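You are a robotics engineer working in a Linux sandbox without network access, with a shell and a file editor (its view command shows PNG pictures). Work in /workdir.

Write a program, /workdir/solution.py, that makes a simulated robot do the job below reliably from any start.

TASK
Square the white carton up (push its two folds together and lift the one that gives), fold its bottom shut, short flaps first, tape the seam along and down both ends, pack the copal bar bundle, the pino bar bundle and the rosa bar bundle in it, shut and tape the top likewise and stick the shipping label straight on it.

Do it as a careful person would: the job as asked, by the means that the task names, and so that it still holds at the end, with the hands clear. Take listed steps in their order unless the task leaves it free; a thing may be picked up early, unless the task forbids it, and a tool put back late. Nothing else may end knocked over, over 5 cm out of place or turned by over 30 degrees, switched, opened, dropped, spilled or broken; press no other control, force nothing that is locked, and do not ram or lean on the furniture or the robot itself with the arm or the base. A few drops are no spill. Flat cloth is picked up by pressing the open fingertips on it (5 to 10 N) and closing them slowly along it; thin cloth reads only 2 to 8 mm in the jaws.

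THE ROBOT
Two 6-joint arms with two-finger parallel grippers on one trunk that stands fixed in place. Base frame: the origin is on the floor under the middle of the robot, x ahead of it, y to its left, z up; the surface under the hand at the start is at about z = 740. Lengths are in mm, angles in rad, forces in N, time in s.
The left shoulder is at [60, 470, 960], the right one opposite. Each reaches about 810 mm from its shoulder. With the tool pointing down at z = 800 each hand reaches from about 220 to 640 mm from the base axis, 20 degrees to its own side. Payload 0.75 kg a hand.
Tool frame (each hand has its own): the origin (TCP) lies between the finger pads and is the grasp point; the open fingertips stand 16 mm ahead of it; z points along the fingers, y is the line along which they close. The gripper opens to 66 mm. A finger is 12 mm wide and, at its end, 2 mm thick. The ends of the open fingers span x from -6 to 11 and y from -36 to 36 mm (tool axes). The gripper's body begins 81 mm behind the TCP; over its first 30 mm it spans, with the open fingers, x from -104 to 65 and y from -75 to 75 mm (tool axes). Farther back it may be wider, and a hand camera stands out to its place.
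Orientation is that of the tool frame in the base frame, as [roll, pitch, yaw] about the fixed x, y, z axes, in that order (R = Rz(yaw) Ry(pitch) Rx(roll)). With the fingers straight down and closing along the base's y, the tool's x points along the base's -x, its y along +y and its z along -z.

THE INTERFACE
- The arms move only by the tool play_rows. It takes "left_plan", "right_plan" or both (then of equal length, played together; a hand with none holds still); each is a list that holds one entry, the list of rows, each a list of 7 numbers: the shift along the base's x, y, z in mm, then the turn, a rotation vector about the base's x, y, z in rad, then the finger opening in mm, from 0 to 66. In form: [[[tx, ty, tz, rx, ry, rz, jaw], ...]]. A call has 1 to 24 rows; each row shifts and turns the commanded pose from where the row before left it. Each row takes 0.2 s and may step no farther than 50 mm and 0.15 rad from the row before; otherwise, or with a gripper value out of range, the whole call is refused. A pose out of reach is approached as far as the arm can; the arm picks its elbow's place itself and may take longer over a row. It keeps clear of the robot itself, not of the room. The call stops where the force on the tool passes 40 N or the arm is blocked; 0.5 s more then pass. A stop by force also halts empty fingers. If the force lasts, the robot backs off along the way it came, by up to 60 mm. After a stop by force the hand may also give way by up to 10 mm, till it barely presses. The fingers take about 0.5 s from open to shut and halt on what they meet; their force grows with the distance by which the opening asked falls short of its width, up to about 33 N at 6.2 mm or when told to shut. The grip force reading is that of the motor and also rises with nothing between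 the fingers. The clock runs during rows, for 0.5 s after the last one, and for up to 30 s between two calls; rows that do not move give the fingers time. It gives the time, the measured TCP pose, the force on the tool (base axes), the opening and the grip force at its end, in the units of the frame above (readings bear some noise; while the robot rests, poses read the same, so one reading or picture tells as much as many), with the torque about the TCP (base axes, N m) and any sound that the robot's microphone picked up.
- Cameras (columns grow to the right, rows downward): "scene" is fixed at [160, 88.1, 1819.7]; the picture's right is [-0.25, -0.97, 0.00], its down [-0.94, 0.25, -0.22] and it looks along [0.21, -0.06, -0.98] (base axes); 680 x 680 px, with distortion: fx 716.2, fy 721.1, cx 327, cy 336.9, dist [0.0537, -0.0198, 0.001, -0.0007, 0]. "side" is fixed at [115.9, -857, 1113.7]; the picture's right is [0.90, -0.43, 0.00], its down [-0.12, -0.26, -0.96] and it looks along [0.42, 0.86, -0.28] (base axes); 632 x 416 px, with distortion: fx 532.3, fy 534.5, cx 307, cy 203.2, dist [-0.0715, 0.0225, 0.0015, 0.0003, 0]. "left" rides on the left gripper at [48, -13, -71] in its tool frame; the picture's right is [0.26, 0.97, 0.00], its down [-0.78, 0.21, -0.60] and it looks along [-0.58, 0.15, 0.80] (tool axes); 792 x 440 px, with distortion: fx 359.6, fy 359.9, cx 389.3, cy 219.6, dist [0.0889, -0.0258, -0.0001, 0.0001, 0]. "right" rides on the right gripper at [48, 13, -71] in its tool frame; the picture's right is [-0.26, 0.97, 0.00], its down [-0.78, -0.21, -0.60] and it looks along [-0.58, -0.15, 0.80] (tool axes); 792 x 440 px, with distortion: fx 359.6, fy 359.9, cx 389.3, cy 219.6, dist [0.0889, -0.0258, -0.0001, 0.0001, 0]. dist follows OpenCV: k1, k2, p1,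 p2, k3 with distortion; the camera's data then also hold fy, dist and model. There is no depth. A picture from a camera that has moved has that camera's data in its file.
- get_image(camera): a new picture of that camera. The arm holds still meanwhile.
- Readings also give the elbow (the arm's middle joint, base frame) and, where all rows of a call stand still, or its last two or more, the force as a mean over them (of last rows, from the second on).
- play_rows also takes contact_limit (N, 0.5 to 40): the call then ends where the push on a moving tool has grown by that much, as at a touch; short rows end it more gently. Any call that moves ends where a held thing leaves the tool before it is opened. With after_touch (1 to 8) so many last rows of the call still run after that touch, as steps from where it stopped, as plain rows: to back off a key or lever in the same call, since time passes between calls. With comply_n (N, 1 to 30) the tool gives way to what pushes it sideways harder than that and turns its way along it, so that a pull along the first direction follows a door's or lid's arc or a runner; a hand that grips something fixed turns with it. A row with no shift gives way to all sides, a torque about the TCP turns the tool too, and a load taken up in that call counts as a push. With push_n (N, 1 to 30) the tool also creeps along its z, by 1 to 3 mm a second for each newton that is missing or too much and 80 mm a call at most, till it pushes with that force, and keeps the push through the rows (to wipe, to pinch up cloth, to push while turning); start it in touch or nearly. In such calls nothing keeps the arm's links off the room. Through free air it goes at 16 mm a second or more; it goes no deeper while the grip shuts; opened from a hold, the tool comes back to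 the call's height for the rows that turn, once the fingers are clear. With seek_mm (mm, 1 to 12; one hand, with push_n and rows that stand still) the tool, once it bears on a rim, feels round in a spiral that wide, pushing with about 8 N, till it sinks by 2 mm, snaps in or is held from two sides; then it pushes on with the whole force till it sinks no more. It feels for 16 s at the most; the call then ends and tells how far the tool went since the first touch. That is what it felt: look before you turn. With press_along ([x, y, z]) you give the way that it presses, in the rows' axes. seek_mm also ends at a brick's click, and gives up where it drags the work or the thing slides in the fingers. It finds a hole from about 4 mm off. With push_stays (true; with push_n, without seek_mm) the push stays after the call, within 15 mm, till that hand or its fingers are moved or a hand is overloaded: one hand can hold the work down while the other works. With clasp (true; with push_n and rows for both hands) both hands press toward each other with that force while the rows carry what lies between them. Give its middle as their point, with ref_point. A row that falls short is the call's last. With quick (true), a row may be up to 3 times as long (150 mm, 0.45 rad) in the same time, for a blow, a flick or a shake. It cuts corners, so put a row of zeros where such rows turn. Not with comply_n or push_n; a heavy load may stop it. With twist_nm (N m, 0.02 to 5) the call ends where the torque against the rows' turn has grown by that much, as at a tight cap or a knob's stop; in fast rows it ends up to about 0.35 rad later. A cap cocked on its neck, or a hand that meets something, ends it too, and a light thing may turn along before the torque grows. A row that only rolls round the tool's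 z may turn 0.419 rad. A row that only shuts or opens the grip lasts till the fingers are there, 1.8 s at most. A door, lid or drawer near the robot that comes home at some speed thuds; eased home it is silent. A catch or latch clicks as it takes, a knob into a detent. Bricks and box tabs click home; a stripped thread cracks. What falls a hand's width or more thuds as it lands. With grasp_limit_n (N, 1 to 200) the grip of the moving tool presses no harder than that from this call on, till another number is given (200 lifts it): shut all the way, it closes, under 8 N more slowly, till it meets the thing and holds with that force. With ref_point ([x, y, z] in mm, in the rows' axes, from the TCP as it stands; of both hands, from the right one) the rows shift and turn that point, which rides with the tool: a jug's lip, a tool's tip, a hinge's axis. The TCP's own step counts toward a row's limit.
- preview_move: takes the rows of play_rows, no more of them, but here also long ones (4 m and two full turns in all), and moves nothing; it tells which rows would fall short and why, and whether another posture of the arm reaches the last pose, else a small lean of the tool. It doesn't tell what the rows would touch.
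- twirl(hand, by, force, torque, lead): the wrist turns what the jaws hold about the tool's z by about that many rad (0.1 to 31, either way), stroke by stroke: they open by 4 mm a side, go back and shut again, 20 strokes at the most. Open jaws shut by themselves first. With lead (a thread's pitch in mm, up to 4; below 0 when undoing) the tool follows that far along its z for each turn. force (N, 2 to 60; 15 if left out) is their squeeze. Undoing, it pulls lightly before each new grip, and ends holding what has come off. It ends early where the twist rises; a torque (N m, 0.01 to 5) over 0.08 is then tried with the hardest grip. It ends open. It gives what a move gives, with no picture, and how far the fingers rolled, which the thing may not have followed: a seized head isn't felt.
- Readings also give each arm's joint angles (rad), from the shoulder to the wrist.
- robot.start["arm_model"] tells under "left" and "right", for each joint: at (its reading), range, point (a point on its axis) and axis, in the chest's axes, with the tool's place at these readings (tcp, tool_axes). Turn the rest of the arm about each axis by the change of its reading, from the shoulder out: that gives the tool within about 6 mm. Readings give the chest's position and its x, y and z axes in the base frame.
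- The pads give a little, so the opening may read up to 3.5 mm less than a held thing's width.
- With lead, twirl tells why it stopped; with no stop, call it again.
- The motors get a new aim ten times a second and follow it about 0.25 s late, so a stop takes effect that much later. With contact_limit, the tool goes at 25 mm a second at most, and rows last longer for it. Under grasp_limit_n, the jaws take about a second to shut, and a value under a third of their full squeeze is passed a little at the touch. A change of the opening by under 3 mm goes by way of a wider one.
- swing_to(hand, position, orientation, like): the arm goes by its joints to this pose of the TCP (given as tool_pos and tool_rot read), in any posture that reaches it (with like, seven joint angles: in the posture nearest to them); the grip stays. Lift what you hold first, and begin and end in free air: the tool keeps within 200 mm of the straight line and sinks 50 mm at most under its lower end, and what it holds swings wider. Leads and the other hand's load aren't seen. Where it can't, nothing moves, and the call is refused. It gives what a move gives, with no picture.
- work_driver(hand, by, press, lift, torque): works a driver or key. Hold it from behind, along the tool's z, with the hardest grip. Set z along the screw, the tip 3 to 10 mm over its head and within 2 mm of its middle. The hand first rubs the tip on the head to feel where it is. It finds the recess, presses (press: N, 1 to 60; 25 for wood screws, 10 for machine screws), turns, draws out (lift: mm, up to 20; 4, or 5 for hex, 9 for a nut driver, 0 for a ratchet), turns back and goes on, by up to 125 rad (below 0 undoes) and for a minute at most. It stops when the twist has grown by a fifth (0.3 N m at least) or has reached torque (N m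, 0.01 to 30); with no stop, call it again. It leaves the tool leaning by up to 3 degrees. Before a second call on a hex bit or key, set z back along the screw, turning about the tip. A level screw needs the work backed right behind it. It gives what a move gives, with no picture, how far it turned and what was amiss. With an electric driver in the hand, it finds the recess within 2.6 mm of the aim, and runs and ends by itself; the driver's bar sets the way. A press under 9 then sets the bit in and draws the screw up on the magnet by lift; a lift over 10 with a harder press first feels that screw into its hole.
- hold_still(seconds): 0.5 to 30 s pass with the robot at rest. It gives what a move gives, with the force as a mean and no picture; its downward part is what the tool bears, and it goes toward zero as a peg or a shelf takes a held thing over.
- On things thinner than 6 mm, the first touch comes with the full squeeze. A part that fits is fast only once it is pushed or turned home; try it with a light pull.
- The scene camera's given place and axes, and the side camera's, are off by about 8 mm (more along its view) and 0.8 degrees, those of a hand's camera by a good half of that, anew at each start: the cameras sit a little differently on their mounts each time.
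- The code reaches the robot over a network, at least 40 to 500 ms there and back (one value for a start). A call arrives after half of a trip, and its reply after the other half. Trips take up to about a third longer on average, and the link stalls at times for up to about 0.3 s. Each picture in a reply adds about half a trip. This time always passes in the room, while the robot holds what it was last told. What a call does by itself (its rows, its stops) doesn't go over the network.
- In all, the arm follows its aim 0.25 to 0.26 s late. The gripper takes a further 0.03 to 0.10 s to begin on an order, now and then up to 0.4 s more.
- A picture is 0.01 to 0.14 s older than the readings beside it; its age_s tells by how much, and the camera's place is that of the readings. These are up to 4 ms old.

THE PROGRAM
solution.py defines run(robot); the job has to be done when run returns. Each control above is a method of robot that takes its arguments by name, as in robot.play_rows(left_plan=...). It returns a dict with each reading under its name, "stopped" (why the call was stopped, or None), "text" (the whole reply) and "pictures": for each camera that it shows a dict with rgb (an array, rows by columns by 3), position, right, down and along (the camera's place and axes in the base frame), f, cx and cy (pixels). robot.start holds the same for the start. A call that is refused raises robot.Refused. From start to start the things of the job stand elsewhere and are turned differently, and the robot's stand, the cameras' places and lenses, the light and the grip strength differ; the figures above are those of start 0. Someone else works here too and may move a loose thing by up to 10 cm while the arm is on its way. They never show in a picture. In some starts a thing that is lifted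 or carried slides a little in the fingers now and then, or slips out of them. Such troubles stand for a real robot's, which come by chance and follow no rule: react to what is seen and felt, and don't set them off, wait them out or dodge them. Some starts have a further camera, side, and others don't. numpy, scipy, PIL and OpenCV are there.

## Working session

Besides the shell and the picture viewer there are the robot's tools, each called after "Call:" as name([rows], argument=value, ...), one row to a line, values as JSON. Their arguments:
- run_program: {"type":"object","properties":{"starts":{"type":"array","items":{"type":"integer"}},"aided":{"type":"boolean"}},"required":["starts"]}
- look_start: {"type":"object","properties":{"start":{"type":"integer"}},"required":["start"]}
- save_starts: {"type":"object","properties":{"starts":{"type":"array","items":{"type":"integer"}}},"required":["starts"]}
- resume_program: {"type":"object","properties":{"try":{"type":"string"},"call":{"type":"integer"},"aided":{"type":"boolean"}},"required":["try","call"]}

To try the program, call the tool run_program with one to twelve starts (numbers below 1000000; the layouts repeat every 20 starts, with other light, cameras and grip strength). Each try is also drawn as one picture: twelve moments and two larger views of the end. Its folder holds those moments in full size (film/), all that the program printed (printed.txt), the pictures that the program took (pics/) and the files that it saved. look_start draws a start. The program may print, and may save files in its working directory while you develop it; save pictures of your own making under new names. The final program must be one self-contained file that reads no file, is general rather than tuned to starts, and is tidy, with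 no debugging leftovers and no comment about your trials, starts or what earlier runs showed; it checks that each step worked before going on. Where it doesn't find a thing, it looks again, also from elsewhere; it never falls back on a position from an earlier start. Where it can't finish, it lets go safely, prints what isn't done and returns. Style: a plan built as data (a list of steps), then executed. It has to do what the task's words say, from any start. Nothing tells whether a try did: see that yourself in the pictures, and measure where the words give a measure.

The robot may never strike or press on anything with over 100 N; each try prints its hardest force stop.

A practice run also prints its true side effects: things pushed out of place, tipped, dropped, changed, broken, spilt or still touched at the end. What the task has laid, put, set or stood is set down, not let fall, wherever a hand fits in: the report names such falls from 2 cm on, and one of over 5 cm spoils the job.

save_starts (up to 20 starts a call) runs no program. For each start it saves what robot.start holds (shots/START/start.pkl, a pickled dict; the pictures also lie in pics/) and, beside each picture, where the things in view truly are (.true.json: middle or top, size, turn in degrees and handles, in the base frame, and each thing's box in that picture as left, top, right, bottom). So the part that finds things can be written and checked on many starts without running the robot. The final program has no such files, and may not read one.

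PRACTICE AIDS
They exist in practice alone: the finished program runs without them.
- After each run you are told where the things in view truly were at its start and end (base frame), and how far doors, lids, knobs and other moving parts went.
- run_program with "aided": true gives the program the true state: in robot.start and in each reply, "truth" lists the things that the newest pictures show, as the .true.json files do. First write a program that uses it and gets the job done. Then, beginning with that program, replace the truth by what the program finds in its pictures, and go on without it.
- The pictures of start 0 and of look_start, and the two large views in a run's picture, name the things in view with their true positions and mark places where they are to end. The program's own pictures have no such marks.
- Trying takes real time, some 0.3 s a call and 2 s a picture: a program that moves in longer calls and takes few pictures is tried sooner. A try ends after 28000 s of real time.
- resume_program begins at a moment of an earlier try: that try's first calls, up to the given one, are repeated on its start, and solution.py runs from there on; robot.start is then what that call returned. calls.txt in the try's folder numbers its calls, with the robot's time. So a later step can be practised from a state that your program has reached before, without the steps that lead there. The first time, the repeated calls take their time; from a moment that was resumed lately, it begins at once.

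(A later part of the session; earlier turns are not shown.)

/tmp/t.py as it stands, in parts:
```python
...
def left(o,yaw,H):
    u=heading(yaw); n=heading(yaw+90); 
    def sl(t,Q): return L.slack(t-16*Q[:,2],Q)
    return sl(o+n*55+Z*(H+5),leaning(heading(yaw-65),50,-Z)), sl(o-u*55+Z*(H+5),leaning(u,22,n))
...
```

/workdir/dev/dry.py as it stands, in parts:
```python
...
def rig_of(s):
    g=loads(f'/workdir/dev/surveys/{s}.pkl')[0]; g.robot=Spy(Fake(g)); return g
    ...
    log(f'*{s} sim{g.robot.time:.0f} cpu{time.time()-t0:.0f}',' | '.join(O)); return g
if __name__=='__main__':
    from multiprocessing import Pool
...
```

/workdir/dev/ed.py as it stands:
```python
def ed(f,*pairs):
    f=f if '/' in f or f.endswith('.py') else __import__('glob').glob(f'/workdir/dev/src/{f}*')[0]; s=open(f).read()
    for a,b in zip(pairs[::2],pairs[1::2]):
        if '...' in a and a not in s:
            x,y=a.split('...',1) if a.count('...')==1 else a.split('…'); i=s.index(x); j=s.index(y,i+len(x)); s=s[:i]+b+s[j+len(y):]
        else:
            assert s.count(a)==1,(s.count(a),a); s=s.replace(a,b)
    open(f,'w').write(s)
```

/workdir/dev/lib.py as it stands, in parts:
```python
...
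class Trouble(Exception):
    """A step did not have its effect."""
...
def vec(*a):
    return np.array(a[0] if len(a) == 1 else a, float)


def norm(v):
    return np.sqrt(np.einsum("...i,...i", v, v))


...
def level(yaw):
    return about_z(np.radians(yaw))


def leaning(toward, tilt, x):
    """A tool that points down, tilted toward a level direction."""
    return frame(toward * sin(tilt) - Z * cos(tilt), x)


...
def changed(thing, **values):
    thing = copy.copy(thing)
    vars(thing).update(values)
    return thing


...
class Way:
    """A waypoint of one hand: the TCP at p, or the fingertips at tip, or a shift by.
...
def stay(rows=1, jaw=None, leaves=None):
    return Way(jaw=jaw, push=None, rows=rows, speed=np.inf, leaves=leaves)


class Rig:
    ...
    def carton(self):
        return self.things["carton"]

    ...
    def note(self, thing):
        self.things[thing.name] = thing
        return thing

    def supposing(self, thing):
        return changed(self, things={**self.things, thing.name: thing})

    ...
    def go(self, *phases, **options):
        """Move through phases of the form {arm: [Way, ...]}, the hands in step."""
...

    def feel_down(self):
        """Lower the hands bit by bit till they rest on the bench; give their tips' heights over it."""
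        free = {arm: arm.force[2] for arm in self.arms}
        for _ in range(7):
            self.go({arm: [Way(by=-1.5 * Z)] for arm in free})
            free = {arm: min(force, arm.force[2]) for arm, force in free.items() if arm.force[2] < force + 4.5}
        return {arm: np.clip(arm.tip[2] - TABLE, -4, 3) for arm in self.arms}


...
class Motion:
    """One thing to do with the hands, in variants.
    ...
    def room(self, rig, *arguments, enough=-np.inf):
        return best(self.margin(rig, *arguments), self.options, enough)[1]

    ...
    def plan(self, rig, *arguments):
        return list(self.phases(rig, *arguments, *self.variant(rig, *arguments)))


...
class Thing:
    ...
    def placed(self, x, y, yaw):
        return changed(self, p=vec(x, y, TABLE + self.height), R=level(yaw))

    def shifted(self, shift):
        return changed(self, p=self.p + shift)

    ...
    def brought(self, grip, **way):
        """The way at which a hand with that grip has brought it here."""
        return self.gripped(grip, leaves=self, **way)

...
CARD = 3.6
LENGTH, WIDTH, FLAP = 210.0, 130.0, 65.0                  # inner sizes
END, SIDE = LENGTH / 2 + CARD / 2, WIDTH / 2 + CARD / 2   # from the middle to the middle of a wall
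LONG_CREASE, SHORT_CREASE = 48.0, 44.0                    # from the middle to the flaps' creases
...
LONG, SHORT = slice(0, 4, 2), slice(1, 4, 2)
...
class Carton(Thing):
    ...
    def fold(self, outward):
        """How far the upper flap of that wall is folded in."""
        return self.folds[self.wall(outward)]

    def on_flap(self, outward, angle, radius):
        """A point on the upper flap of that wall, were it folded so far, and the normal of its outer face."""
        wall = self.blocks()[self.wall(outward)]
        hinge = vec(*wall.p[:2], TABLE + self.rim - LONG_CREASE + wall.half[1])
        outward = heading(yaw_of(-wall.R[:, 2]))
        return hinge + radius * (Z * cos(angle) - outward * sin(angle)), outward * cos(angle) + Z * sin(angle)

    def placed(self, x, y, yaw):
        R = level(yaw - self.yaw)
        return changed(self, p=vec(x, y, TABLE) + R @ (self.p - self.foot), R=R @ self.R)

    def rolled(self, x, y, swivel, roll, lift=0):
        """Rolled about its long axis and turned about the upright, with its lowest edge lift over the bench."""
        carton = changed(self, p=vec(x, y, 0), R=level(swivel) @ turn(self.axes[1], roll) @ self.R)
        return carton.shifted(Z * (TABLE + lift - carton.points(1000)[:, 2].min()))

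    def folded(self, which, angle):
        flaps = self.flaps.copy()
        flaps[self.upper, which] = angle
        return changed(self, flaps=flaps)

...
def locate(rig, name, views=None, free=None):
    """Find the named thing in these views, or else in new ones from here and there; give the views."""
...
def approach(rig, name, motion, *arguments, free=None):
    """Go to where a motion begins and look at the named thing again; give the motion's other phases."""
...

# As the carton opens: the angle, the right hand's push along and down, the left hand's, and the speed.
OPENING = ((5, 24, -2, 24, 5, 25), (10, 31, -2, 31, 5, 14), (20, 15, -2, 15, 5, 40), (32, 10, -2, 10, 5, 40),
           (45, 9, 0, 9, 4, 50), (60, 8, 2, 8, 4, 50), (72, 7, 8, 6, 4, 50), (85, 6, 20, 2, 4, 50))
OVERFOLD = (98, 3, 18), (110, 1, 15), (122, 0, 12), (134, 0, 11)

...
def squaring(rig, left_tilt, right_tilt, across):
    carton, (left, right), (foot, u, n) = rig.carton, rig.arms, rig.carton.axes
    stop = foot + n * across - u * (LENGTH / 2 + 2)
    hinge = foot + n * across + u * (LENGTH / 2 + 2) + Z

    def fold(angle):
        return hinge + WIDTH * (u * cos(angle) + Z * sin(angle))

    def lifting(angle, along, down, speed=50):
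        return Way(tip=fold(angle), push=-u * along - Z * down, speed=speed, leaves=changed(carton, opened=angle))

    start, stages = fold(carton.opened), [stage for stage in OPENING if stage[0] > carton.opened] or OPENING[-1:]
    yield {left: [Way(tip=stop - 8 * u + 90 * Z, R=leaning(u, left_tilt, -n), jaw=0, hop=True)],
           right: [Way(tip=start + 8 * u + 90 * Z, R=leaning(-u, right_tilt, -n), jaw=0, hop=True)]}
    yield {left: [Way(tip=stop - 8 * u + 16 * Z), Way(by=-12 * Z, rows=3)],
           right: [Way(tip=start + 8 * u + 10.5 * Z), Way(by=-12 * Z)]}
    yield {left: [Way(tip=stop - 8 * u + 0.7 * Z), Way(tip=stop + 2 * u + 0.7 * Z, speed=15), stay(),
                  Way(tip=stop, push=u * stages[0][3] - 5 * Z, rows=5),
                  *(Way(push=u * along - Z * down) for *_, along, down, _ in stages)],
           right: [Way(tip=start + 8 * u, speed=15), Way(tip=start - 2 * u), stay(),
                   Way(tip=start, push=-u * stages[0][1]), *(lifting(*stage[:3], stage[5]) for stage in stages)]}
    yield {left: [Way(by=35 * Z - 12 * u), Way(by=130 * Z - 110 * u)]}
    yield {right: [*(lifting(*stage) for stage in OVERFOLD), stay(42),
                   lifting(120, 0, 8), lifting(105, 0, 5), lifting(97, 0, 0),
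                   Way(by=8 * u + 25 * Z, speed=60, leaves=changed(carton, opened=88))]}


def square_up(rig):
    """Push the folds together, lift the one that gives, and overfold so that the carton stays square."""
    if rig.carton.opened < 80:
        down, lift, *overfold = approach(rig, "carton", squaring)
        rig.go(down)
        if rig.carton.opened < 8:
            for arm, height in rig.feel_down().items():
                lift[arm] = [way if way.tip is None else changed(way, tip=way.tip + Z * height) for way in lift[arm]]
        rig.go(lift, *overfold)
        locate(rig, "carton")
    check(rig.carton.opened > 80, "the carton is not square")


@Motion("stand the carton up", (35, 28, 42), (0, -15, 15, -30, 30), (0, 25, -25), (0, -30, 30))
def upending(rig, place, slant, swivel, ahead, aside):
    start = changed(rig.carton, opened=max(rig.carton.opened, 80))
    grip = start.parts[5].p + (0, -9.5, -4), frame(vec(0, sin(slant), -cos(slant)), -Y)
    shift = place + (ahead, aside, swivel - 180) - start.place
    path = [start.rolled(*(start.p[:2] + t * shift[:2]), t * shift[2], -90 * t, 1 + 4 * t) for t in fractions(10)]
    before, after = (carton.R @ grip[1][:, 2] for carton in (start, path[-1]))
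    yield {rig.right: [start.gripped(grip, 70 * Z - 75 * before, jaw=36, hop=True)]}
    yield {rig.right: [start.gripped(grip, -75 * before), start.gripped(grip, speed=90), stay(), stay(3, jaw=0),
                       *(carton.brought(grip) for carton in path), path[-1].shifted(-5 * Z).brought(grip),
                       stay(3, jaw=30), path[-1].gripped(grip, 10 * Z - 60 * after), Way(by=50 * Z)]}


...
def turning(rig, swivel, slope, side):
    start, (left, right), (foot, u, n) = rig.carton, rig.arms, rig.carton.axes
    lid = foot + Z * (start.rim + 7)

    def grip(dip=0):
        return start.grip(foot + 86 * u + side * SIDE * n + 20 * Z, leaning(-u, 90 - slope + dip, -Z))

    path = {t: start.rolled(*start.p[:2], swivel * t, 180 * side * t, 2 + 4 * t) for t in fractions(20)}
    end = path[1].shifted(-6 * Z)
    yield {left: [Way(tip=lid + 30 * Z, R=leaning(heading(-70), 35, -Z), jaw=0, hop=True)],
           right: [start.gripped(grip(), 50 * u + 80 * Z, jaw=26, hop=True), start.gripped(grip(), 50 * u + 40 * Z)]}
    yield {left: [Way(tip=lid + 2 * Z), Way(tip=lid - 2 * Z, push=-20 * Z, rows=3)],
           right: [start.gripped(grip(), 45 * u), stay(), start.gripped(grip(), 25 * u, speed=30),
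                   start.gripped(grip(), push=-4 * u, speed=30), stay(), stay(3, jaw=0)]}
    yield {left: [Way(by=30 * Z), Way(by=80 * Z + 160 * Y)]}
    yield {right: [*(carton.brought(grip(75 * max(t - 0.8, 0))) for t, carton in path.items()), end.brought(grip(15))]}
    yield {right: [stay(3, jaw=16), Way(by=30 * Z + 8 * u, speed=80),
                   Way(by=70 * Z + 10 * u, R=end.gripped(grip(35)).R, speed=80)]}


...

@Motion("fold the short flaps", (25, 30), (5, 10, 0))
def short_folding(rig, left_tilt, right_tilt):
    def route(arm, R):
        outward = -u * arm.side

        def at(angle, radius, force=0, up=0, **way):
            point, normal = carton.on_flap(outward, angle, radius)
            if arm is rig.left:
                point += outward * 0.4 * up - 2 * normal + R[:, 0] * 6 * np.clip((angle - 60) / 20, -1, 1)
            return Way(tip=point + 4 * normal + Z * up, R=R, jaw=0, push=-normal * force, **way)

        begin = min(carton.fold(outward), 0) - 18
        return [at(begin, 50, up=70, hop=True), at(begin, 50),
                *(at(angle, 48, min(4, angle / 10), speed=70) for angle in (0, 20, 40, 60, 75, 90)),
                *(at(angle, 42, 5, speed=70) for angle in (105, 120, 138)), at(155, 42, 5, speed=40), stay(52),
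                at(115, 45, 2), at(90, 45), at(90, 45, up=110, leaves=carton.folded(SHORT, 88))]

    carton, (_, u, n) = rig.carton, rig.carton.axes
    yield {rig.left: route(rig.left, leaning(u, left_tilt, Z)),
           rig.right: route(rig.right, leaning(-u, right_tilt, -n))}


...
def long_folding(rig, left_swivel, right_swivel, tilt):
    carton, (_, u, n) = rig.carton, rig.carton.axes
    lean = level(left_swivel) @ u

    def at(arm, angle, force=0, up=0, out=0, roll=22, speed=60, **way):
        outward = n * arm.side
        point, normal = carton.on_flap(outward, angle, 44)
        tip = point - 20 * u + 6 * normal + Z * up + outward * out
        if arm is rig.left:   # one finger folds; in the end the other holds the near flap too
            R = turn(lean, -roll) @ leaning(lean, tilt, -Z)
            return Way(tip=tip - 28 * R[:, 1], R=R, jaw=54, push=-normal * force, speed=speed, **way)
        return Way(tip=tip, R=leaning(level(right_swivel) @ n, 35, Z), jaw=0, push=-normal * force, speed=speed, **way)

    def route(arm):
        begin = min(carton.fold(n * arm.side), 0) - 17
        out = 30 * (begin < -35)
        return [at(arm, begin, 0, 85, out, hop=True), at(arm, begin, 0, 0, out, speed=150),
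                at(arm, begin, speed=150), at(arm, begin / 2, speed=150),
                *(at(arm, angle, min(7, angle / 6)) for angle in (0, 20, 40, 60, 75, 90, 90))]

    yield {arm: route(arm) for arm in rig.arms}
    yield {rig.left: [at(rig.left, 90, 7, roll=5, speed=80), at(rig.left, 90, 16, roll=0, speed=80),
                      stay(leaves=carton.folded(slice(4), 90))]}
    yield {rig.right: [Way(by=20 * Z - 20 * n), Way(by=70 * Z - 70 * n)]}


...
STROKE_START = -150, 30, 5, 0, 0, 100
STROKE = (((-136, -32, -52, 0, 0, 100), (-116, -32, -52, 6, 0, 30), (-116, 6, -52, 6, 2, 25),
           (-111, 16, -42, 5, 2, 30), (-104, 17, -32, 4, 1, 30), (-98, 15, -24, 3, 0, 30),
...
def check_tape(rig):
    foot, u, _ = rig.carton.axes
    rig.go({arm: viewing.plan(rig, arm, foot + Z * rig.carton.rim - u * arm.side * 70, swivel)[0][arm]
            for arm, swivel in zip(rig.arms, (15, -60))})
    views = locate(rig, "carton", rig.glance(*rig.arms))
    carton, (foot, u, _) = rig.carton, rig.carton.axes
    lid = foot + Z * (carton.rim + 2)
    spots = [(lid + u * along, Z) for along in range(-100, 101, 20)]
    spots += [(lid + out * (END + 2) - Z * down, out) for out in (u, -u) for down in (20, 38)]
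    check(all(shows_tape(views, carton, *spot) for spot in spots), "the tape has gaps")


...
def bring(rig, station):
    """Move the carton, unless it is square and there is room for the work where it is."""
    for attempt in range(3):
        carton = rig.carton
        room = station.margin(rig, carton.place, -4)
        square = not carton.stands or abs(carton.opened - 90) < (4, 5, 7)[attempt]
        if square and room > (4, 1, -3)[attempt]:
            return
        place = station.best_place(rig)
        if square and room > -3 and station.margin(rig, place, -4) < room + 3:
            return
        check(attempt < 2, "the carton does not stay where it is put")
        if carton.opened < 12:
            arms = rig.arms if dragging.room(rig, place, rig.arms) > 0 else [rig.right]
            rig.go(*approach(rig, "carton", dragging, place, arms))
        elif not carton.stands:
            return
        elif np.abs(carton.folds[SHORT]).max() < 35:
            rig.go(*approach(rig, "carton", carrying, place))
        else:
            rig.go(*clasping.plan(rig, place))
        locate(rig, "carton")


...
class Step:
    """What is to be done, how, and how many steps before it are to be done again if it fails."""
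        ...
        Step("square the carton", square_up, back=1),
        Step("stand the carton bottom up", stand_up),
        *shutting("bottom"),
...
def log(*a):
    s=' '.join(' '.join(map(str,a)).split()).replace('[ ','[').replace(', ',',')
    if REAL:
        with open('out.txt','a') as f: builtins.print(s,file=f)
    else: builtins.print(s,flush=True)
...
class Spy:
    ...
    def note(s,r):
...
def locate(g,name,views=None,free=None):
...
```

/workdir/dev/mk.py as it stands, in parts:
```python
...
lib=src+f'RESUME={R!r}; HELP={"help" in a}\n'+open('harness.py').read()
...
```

```bash
cd /workdir/dev && cat > t1.py <<'E'
from ed import ed
ed('60','''# As the carton opens:...OVERFOLD =''','''# As the carton opens: the angle, the right hand's push along and down, the left hand's, and the speed.
OPENING = ((5, 36, 0, 36, 6, 15), (10, 38, -2, 38, 6, 14), (20, 24, -2, 24, 5, 40), (32, 13, -2, 13, 5, 40),
           (45, 10, 0, 10, 4, 50), (60, 8, 2, 8, 4, 50), (72, 7, 8, 6, 4, 50), (85, 6, 20, 2, 4, 50))
OVERFOLD =''',
'''    start, stages = fold(carton.opened)...    yield {left: [Way(by=35 * Z - 12 * u)''','''    def opening(stages):
        return {left: [stay(), *(Way(push=u * along - Z * down) for *_, along, down, _ in stages)],
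                right: [stay(), *(lifting(*stage[:3], stage[5]) for stage in stages)]}

    start, stages = fold(carton.opened), [stage for stage in OPENING if stage[0] > carton.opened] or OPENING[-1:]
    yield {left: [Way(tip=stop - 12 * u + 90 * Z, R=leaning(u, left_tilt, -n), jaw=0, hop=True)],
           right: [Way(tip=start + 14 * u + 90 * Z, R=leaning(-u, right_tilt, -n), jaw=0, hop=True)]}
    yield {left: [Way(tip=stop - 12 * u + 16 * Z), Way(by=-12 * Z, rows=3)],
           right: [Way(tip=start + 14 * u + 10 * Z), Way(by=-12 * Z)]}
    yield {left: [Way(tip=stop - 12 * u), Way(tip=stop + 2 * u, speed=15), stay()],
           right: [Way(tip=start + 14 * u, speed=15), Way(tip=start - 2 * u), stay()]}
    squeeze = u * stages[0][1]
    yield {left: [Way(push=squeeze / 5 - 6 * Z), Way(push=squeeze - 6 * Z, rows=4)],
           right: [Way(push=-squeeze / 5), Way(push=-squeeze)]}
    yield opening(stages[:-4])
    yield opening(stages[-4:])
    yield {left: [Way(by=35 * Z - 12 * u)''',
'''u * (LENGTH / 2 + 2) + Z\n''','''u * (LENGTH / 2 + 2) + 2 * Z\n''',
'''    if rig.carton.opened < 80:...        locate(rig, "carton")''','''    if rig.carton.opened < 80:
        down, touch, squeeze, begin, *rest = approach(rig, "carton", squaring)
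        carton, (left, right) = rig.carton, rig.arms
        rig.go(down)
        floors = rig.feel_down() if carton.opened < 6 else dict.fromkeys(rig.arms, 0)
        rig.go({arm: [changed(way, by=Z * floors[arm]) for way in touch[arm][:2]] for arm in rig.arms})
        rig.trim(right, touch[right][1].tip[2] + floors[right])
        touching = {arm: [Way(*arm.goal, speed=50)] for arm in rig.arms}
        rig.go(squeeze, begin)
        if norm(left.tip - right.tip) > LENGTH + WIDTH - 6:
            rig.go(touching)
            rig.note(carton)
            raise Trouble("the fold does not give")
        rig.go(*rest)
        locate(rig, "carton")''',
'''@Motion("stand the carton up"''','''@Motion("tuck a flap in", (45, 52), (35, 20, 50), (40, 48), (-1, 1))
def tucking(rig, left_tilt, swivel, right_tilt, sense):
    def route(arm, across, depth, R):
        inward, edge = u * arm.side, 11 if R[2, 0] > 0 else -6
        tip = foot + n * across + 62 * Z - inward * (END + CARD / 2) - R[:, 0] * edge
        return [Way(tip=tip - 35 * inward + 70 * Z, R=R, jaw=0, hop=True), Way(tip=tip - 14 * inward),
                Way(tip=tip, speed=40), Way(tip=tip + depth * inward, push=2 * inward, speed=30), stay(5),
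                Way(tip=tip - 14 * inward, speed=60), Way(tip=tip - 45 * inward + 90 * Z)]

    foot, u, n = rig.carton.axes
    yield {rig.left: route(rig.left, SHORT_CREASE + 45, 19, leaning(level(swivel) @ u, left_tilt, -Z)),
           rig.right: route(rig.right, SHORT_CREASE - 10, 0, leaning(level(-30) @ -u, right_tilt, Z * sense))}


def brace_top_flaps(rig):
    """Tuck a short top flap a little way in between the long ones, which the carton is going to stand on."""
    rig.go(*tucking.plan(rig))
    rig.note(changed(rig.carton, flaps=vec((0, 0, 0, 0), (0, 0, 0, 9))))
    locate(rig, "carton")


@Motion("stand the carton up"''',
'-90 * t, 1 + 4 * t)','-90 * t, 1 + 14 * t)','path[-1].shifted(-5 * Z).brought(grip),','path[-1].shifted(-13 * Z).brought(grip, rows=2),',
'''    lid = foot + Z * (start.rim + 7)''','''    lid = foot + side * 46 * n + Z * (start.rim + 7)   # beside the tape''')
ed('30','''    def feel_down(self):''','''    def trim(self, arm, height):
        """Bring the fingertips as near to a height as the joints' friction lets them come."""
        for _ in range(4):
            if abs(height - arm.tip[2]) > 0.7:
                self.go({arm: [Way(by=0.7 * (height - arm.tip[2]) * Z)]})

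    def feel_down(self):''')
ed('65','''    def route(arm, R):
        outward = -u * arm.side

        def at(angle, radius, force=0, up=0, **way):
            point, normal = carton.on_flap(outward, angle, radius)
            if arm is rig.left:
''','''    def route(arm):
        outward = -u * arm.side

        def at(angle, radius, force=0, up=0, **way):
            point, normal = carton.on_flap(outward, angle, radius)
            R = leaning(-u, right_tilt, -n)
            if arm is rig.left:
                R = leaning(u, np.interp(angle, (105, 155), (left_tilt, last_tilt)), u)
''','''(25, 30), (5, 10, 0))
def short_folding(rig, left_tilt, right_tilt):''','''(25, 30), (8, 12, 16), (5, 10, 0))
def short_folding(rig, left_tilt, last_tilt, right_tilt):''',
'''    yield {rig.left: route(rig.left, leaning(u, left_tilt, Z)),
           rig.right: route(rig.right, leaning(-u, right_tilt, -n))}''','''    yield {arm: route(arm) for arm in rig.arms}''',
'''carton.on_flap(outward, angle, 44)
        tip = point - 20 * u + 6 * normal + Z * up + outward * out''','''carton.on_flap(outward, angle, 47)
        thick = np.interp(angle, (0, 90), (1, 6.5) if arm is rig.left else (8, 4))
        tip = point - 20 * u + thick * normal + Z * up + outward * out''',
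'''        begin = min(carton.fold(n * arm.side), 0) - 17
''','''        rest = min(carton.fold(n * arm.side), 0)
        begin = rest - 20
''','''at(arm, begin, speed=150), at(arm, begin / 2, speed=150),
                *(at(arm, angle, min(7, angle / 6)) for angle in (0, 20, 40, 60, 75, 90, 90))]''','''at(arm, begin, speed=150),
                *(at(arm, angle, min(9, (angle - rest) / 8)) for angle in (rest, rest / 2, 0, 20, 40, 60, 75, 90, 90))]''',
'(((-136, -32, -52, 0, 0, 100), (-116, -32, -52, 6, 0, 30)','(((-136, -48, -52, 0, 0, 100), (-116, -48, -52, 6, 0, 30)','for down in (20, 38)','for down in (12, 30, 49)')
ed('70','''        Step("stand the carton bottom up"''','''        Step("brace the long top flaps", brace_top_flaps),
        Step("stand the carton bottom up"''','(4, 5, 7)[attempt]','(5, 6, 7)[attempt]')
E
python3 t1.py && ./mk.py && cat > mm.py <<'E'
# mm.py: margin maps of stations without obstacles
from dry import *
lib.AMPLE=99; g=rig_of(20); flat=g.carton; sq=changed(flat,opened=90); up=sq.rolled(350,-100,130,-90); top=up.folded(slice(4),90).rolled(350,-100,0,180).folded(LONG,-49)
g.things={k:t.shifted(vec(3000,0,0)) for k,t in g.things.items()}
def mm(c,ms,xs,ys,yaws):
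    for yaw in yaws:
        for y in ys: log(yaw,y,' | '.join(f'{x}:'+'/'.join(f'{m.room(g.supposing(c.placed(x,y,yaw)),*a):.0f}' for m,*a in ms) for x in xs))
if __name__=='__main__':
  for c in up,top: mm(c,[(short_folding,),(long_folding,),(taping,)],(335,355,375),(-130,-160,-190),(-36,-44,-52))
E
OMP_NUM_THREADS=1 python3 mm.py
```

```text
23 04:32
-36 -130 335:44/27/55 | 355:39/27/35 | 375:29/27/15
-36 -160 335:17/27/52 | 355:12/24/32 | 375:5/20/12
-36 -190 335:-11/20/47 | 355:-16/17/28 | 375:-23/13/8
-44 -130 335:44/27/30 | 355:44/20/35 | 375:42/20/39
-44 -160 335:28/20/59 | 355:22/17/62 | 375:15/13/50
-44 -190 335:-0/13/50 | 355:-6/9/39 | 375:-13/-2/27
-52 -130 335:44/20/-18 | 355:44/13/-14 | 375:34/13/-12
-52 -160 335:35/13/12 | 355:28/10/15 | 375:21/-2/18
-52 -190 335:8/-0/29 | 355:1/-12/18 | 375:-6/-23/6
-36 -130 335:36/27/36 | 355:36/27/31 | 375:41/27/19
-36 -160 335:26/27/35 | 355:20/27/30 | 375:13/27/16
-36 -190 335:-3/27/35 | 355:-17/26/27 | 375:-17/20/12
-44 -130 335:37/27/29 | 355:43/27/31 | 375:44/27/31
-44 -160 335:36/27/37 | 355:30/27/37 | 375:23/20/37
-44 -190 335:8/21/37 | 355:2/20/37 | 375:-5/15/37
-52 -130 335:43/25/-29 | 355:44/20/-27 | 375:38/18/-27
-52 -160 335:43/20/16 | 355:37/14/20 | 375:29/13/23
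-52 -190 335:16/13/35 | 355:9/13/27 | 375:2/-0/15
```

```bash
cd /workdir; ls; ls dev dev/src; wc -l dev/src/*
```

```text
__pycache__
dev
pics
runs
shots
solution.py
start0
v
dev:
__pycache__
cam.py
cl.py
dry.py
e61.py
e65.py
ed.py
gl.py
harness.py
lay.py
layouts.pkl
lib.py
lo.py
mk.py
mm.py
o
old
p
p1.py
pt.py
show.py
src
surveys
sv.py
t1.py
t2.py
t3.py
vw.py

dev/src:
00_head.py
05_shapes.py
10_arm.py
20_cam.py
30_rig.py
35_room.py
40_things.py
45_sight.py
50_start.py
55_bundles.py
60_carton.py
65_flaps.py
70_plan.py
  114 dev/src/00_head.py
   63 dev/src/05_shapes.py
   97 dev/src/10_arm.py
  159 dev/src/20_cam.py
  213 dev/src/30_rig.py
  203 dev/src/35_room.py
  240 dev/src/40_things.py
  181 dev/src/45_sight.py
   73 dev/src/50_start.py
  102 dev/src/55_bundles.py
  200 dev/src/60_carton.py
  260 dev/src/65_flaps.py
  144 dev/src/70_plan.py
 2049 total
02:50 WHOLE PROGRAM written in dev/src (50_start,55_bundles,60_carton,65_flaps,70_plan). mk.py [final|dev] [help] [tries=N] [stop=I] [RUN_start:step]; sv.py -> surveys/NN.pkl; dry.py [layouts] kinematic dry run (export OMP_NUM_THREADS=1).
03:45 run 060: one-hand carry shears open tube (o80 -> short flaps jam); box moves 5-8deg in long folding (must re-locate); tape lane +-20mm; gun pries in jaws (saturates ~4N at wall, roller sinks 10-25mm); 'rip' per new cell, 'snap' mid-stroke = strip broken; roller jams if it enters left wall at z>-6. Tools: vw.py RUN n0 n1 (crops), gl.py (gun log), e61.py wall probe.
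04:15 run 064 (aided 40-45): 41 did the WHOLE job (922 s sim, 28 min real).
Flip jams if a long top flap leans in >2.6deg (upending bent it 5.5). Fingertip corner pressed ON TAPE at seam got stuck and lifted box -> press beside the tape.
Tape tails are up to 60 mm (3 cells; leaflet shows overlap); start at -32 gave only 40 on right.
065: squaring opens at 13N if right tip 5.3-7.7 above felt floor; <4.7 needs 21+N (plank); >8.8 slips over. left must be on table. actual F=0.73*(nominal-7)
```

```bash
cd /workdir/dev; cat src/70_plan.py
```

```text
# ---------------------------------------------------------------- where the carton is worked on

class Station:
    """A kind of work on the carton: about where the arms do it best, and the motions that it takes."""

    offsets = vec(mixes((0, 18, -18, 36, -36, 55), (0, -18, 18, -36, 36, -60, -90), (0, -6, 6, -12, 12)))

    def __init__(self, usual, motions):
        self.usual, self.motions = vec(usual), motions

    def margin(self, rig, place, enough):
        def rooms():
            yield there.carton.foot[0] - rig.bench_front - 40
            yield clearance(there.carton, rig.blocks("carton") + [STAND]) - 5
            for motion, *arguments in self.motions(there):
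                yield motion.room(there, *arguments, enough=enough)

        there = rig.supposing(rig.carton.placed(*place))
        return least(rooms(), enough)

    def best_place(self, rig):
        return choose("work on the carton", functools.partial(self.margin, rig), self.usual + self.offsets)


SQUARING = Station((387, -100, -88), lambda rig: [(squaring,), (upending, TAPING.usual)])
TAPING = Station((368, -150, -42), lambda rig: [(short_folding,), (long_folding,), (taping,)])
TURNING = Station((350, -110, -62), lambda rig: [(turning,)])
PACKING = Station((347, -100, -62), lambda rig: [(parting,), *((spreading, arm) for arm in rig.arms),
                                                 *((fetching, name, slot(rig, name))
                                                   for name in BUNDLES if name in rig.things)])
LABELLING = Station((368, -135, -55), lambda rig: [(labelling,)])


def bring(rig, station):
    """Move the carton, unless it is square and there is room for the work where it is."""
    for attempt in range(3):
        carton = rig.carton
        room = station.margin(rig, carton.place, -4)
        square = not carton.stands or abs(carton.opened - 90) < (5, 6, 7)[attempt]
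        if square and room > (4, 1, -3)[attempt]:
            return
        place = station.best_place(rig)
        if square and room > -3 and station.margin(rig, place, -4) < room + 3:
            return
        check(attempt < 2, "the carton does not stay where it is put")
        if carton.opened < 12:
            arms = rig.arms if dragging.room(rig, place, rig.arms) > 0 else [rig.right]
            rig.go(*approach(rig, "carton", dragging, place, arms))
        elif not carton.stands:
            return
        elif np.abs(carton.folds[SHORT]).max() < 35:
            rig.go(*approach(rig, "carton", carrying, place))
        else:
            rig.go(*clasping.plan(rig, place))
        locate(rig, "carton")


# ---------------------------------------------------------------- the plan

class Step:
    """What is to be done, how, and how many steps before it are to be done again if it fails."""

    def __init__(self, title, action, *arguments, back=0):
        self.title, self.action, self.arguments, self.back = title, action, arguments, back


def shutting(end):
    return [Step(f"place the carton to shut its {end}", bring, TAPING),
            Step(f"fold the short {end} flaps", fold_short_flaps, back=1),
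            Step(f"fold the long {end} flaps", fold_long_flaps, back=2),
            Step(f"take the tape gun for the {end}", take_gun, back=1),
            Step(f"tape the {end}", tape_seam, back=4),
            Step(f"lay the tape gun back after the {end}", return_gun),
            Step(f"check the tape on the {end}", check_tape, back=6)]


PLAN = [Step("calibrate the arms and cameras", calibrate),
        Step("find the things", survey, back=1),
        *(Step(f"lay the {name} bundle aside", make_room, name) for name in BUNDLES[::-1]),
        Step("place the flat carton", bring, SQUARING),
        Step("square the carton", square_up, back=1),
        Step("brace the long top flaps", brace_top_flaps),
        Step("stand the carton bottom up", stand_up),
        *shutting("bottom"),
        Step("place the carton to turn it over", bring, TURNING),
        Step("turn the carton over", turn_over),
        Step("place the carton to pack it", bring, PACKING),
        Step("spread the long top flaps", spread_long_flaps, back=1),
        Step("pack the copal bundle", pack, "copal"),
        Step("pack the pino bundle", pack, "pino"),
        Step("part the packed bundles", part_bundles),
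        Step("pack the rosa bundle", pack, "rosa"),
        *shutting("top"),
        Step("place the carton to label it", bring, LABELLING),
        Step("stick the label on", stick_label)]
TRIES = 3


def let_go(rig):
    """Lay down what the hands hold, and take them clear."""
    for arm in rig.arms:
        if arm.width < 10:
            arm.carried = 0.0, Z
        rig.go({arm: [Way(jaw=None if arm.carried[0] else min(arm.width + 10, 66), rows=3),
                      Way(*within_reach(arm, arm.goal[0] + 30 * Z - 30 * arm.goal[1][:, 2], arm.goal[1]), speed=60)]},
               grasp_limit_n=200)
    return_gun(rig)
    rig.park(*rig.arms)


def attempt(rig, title, action, *arguments):
    try:
        action(rig, *arguments)
    except Trouble as trouble:
        print(f"Could not {title}: {trouble}.")
        return False
    return True


def recover(rig):
    any(attempt(rig, "take the hands clear", let_go) for _ in range(TRIES))
    if rig.bare is not None:
        attempt(rig, "find the carton again", locate, "carton")


def execute(rig, index=0):
    failures = collections.Counter()
    while index < len(PLAN):
        step = PLAN[index]
        if attempt(rig, step.title, step.action, *step.arguments):
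            index += 1
            continue
        recover(rig)
        failures[step] += 1
        if failures[step] == TRIES:
            print("Not done: " + "; ".join(step.title for step in PLAN[index:]) + ".")
            return
        index -= step.back
    if attempt(rig, "take the hands clear", let_go):
        print("The carton is packed, taped and labelled.")


def run(robot):
    execute(Rig(robot))
```

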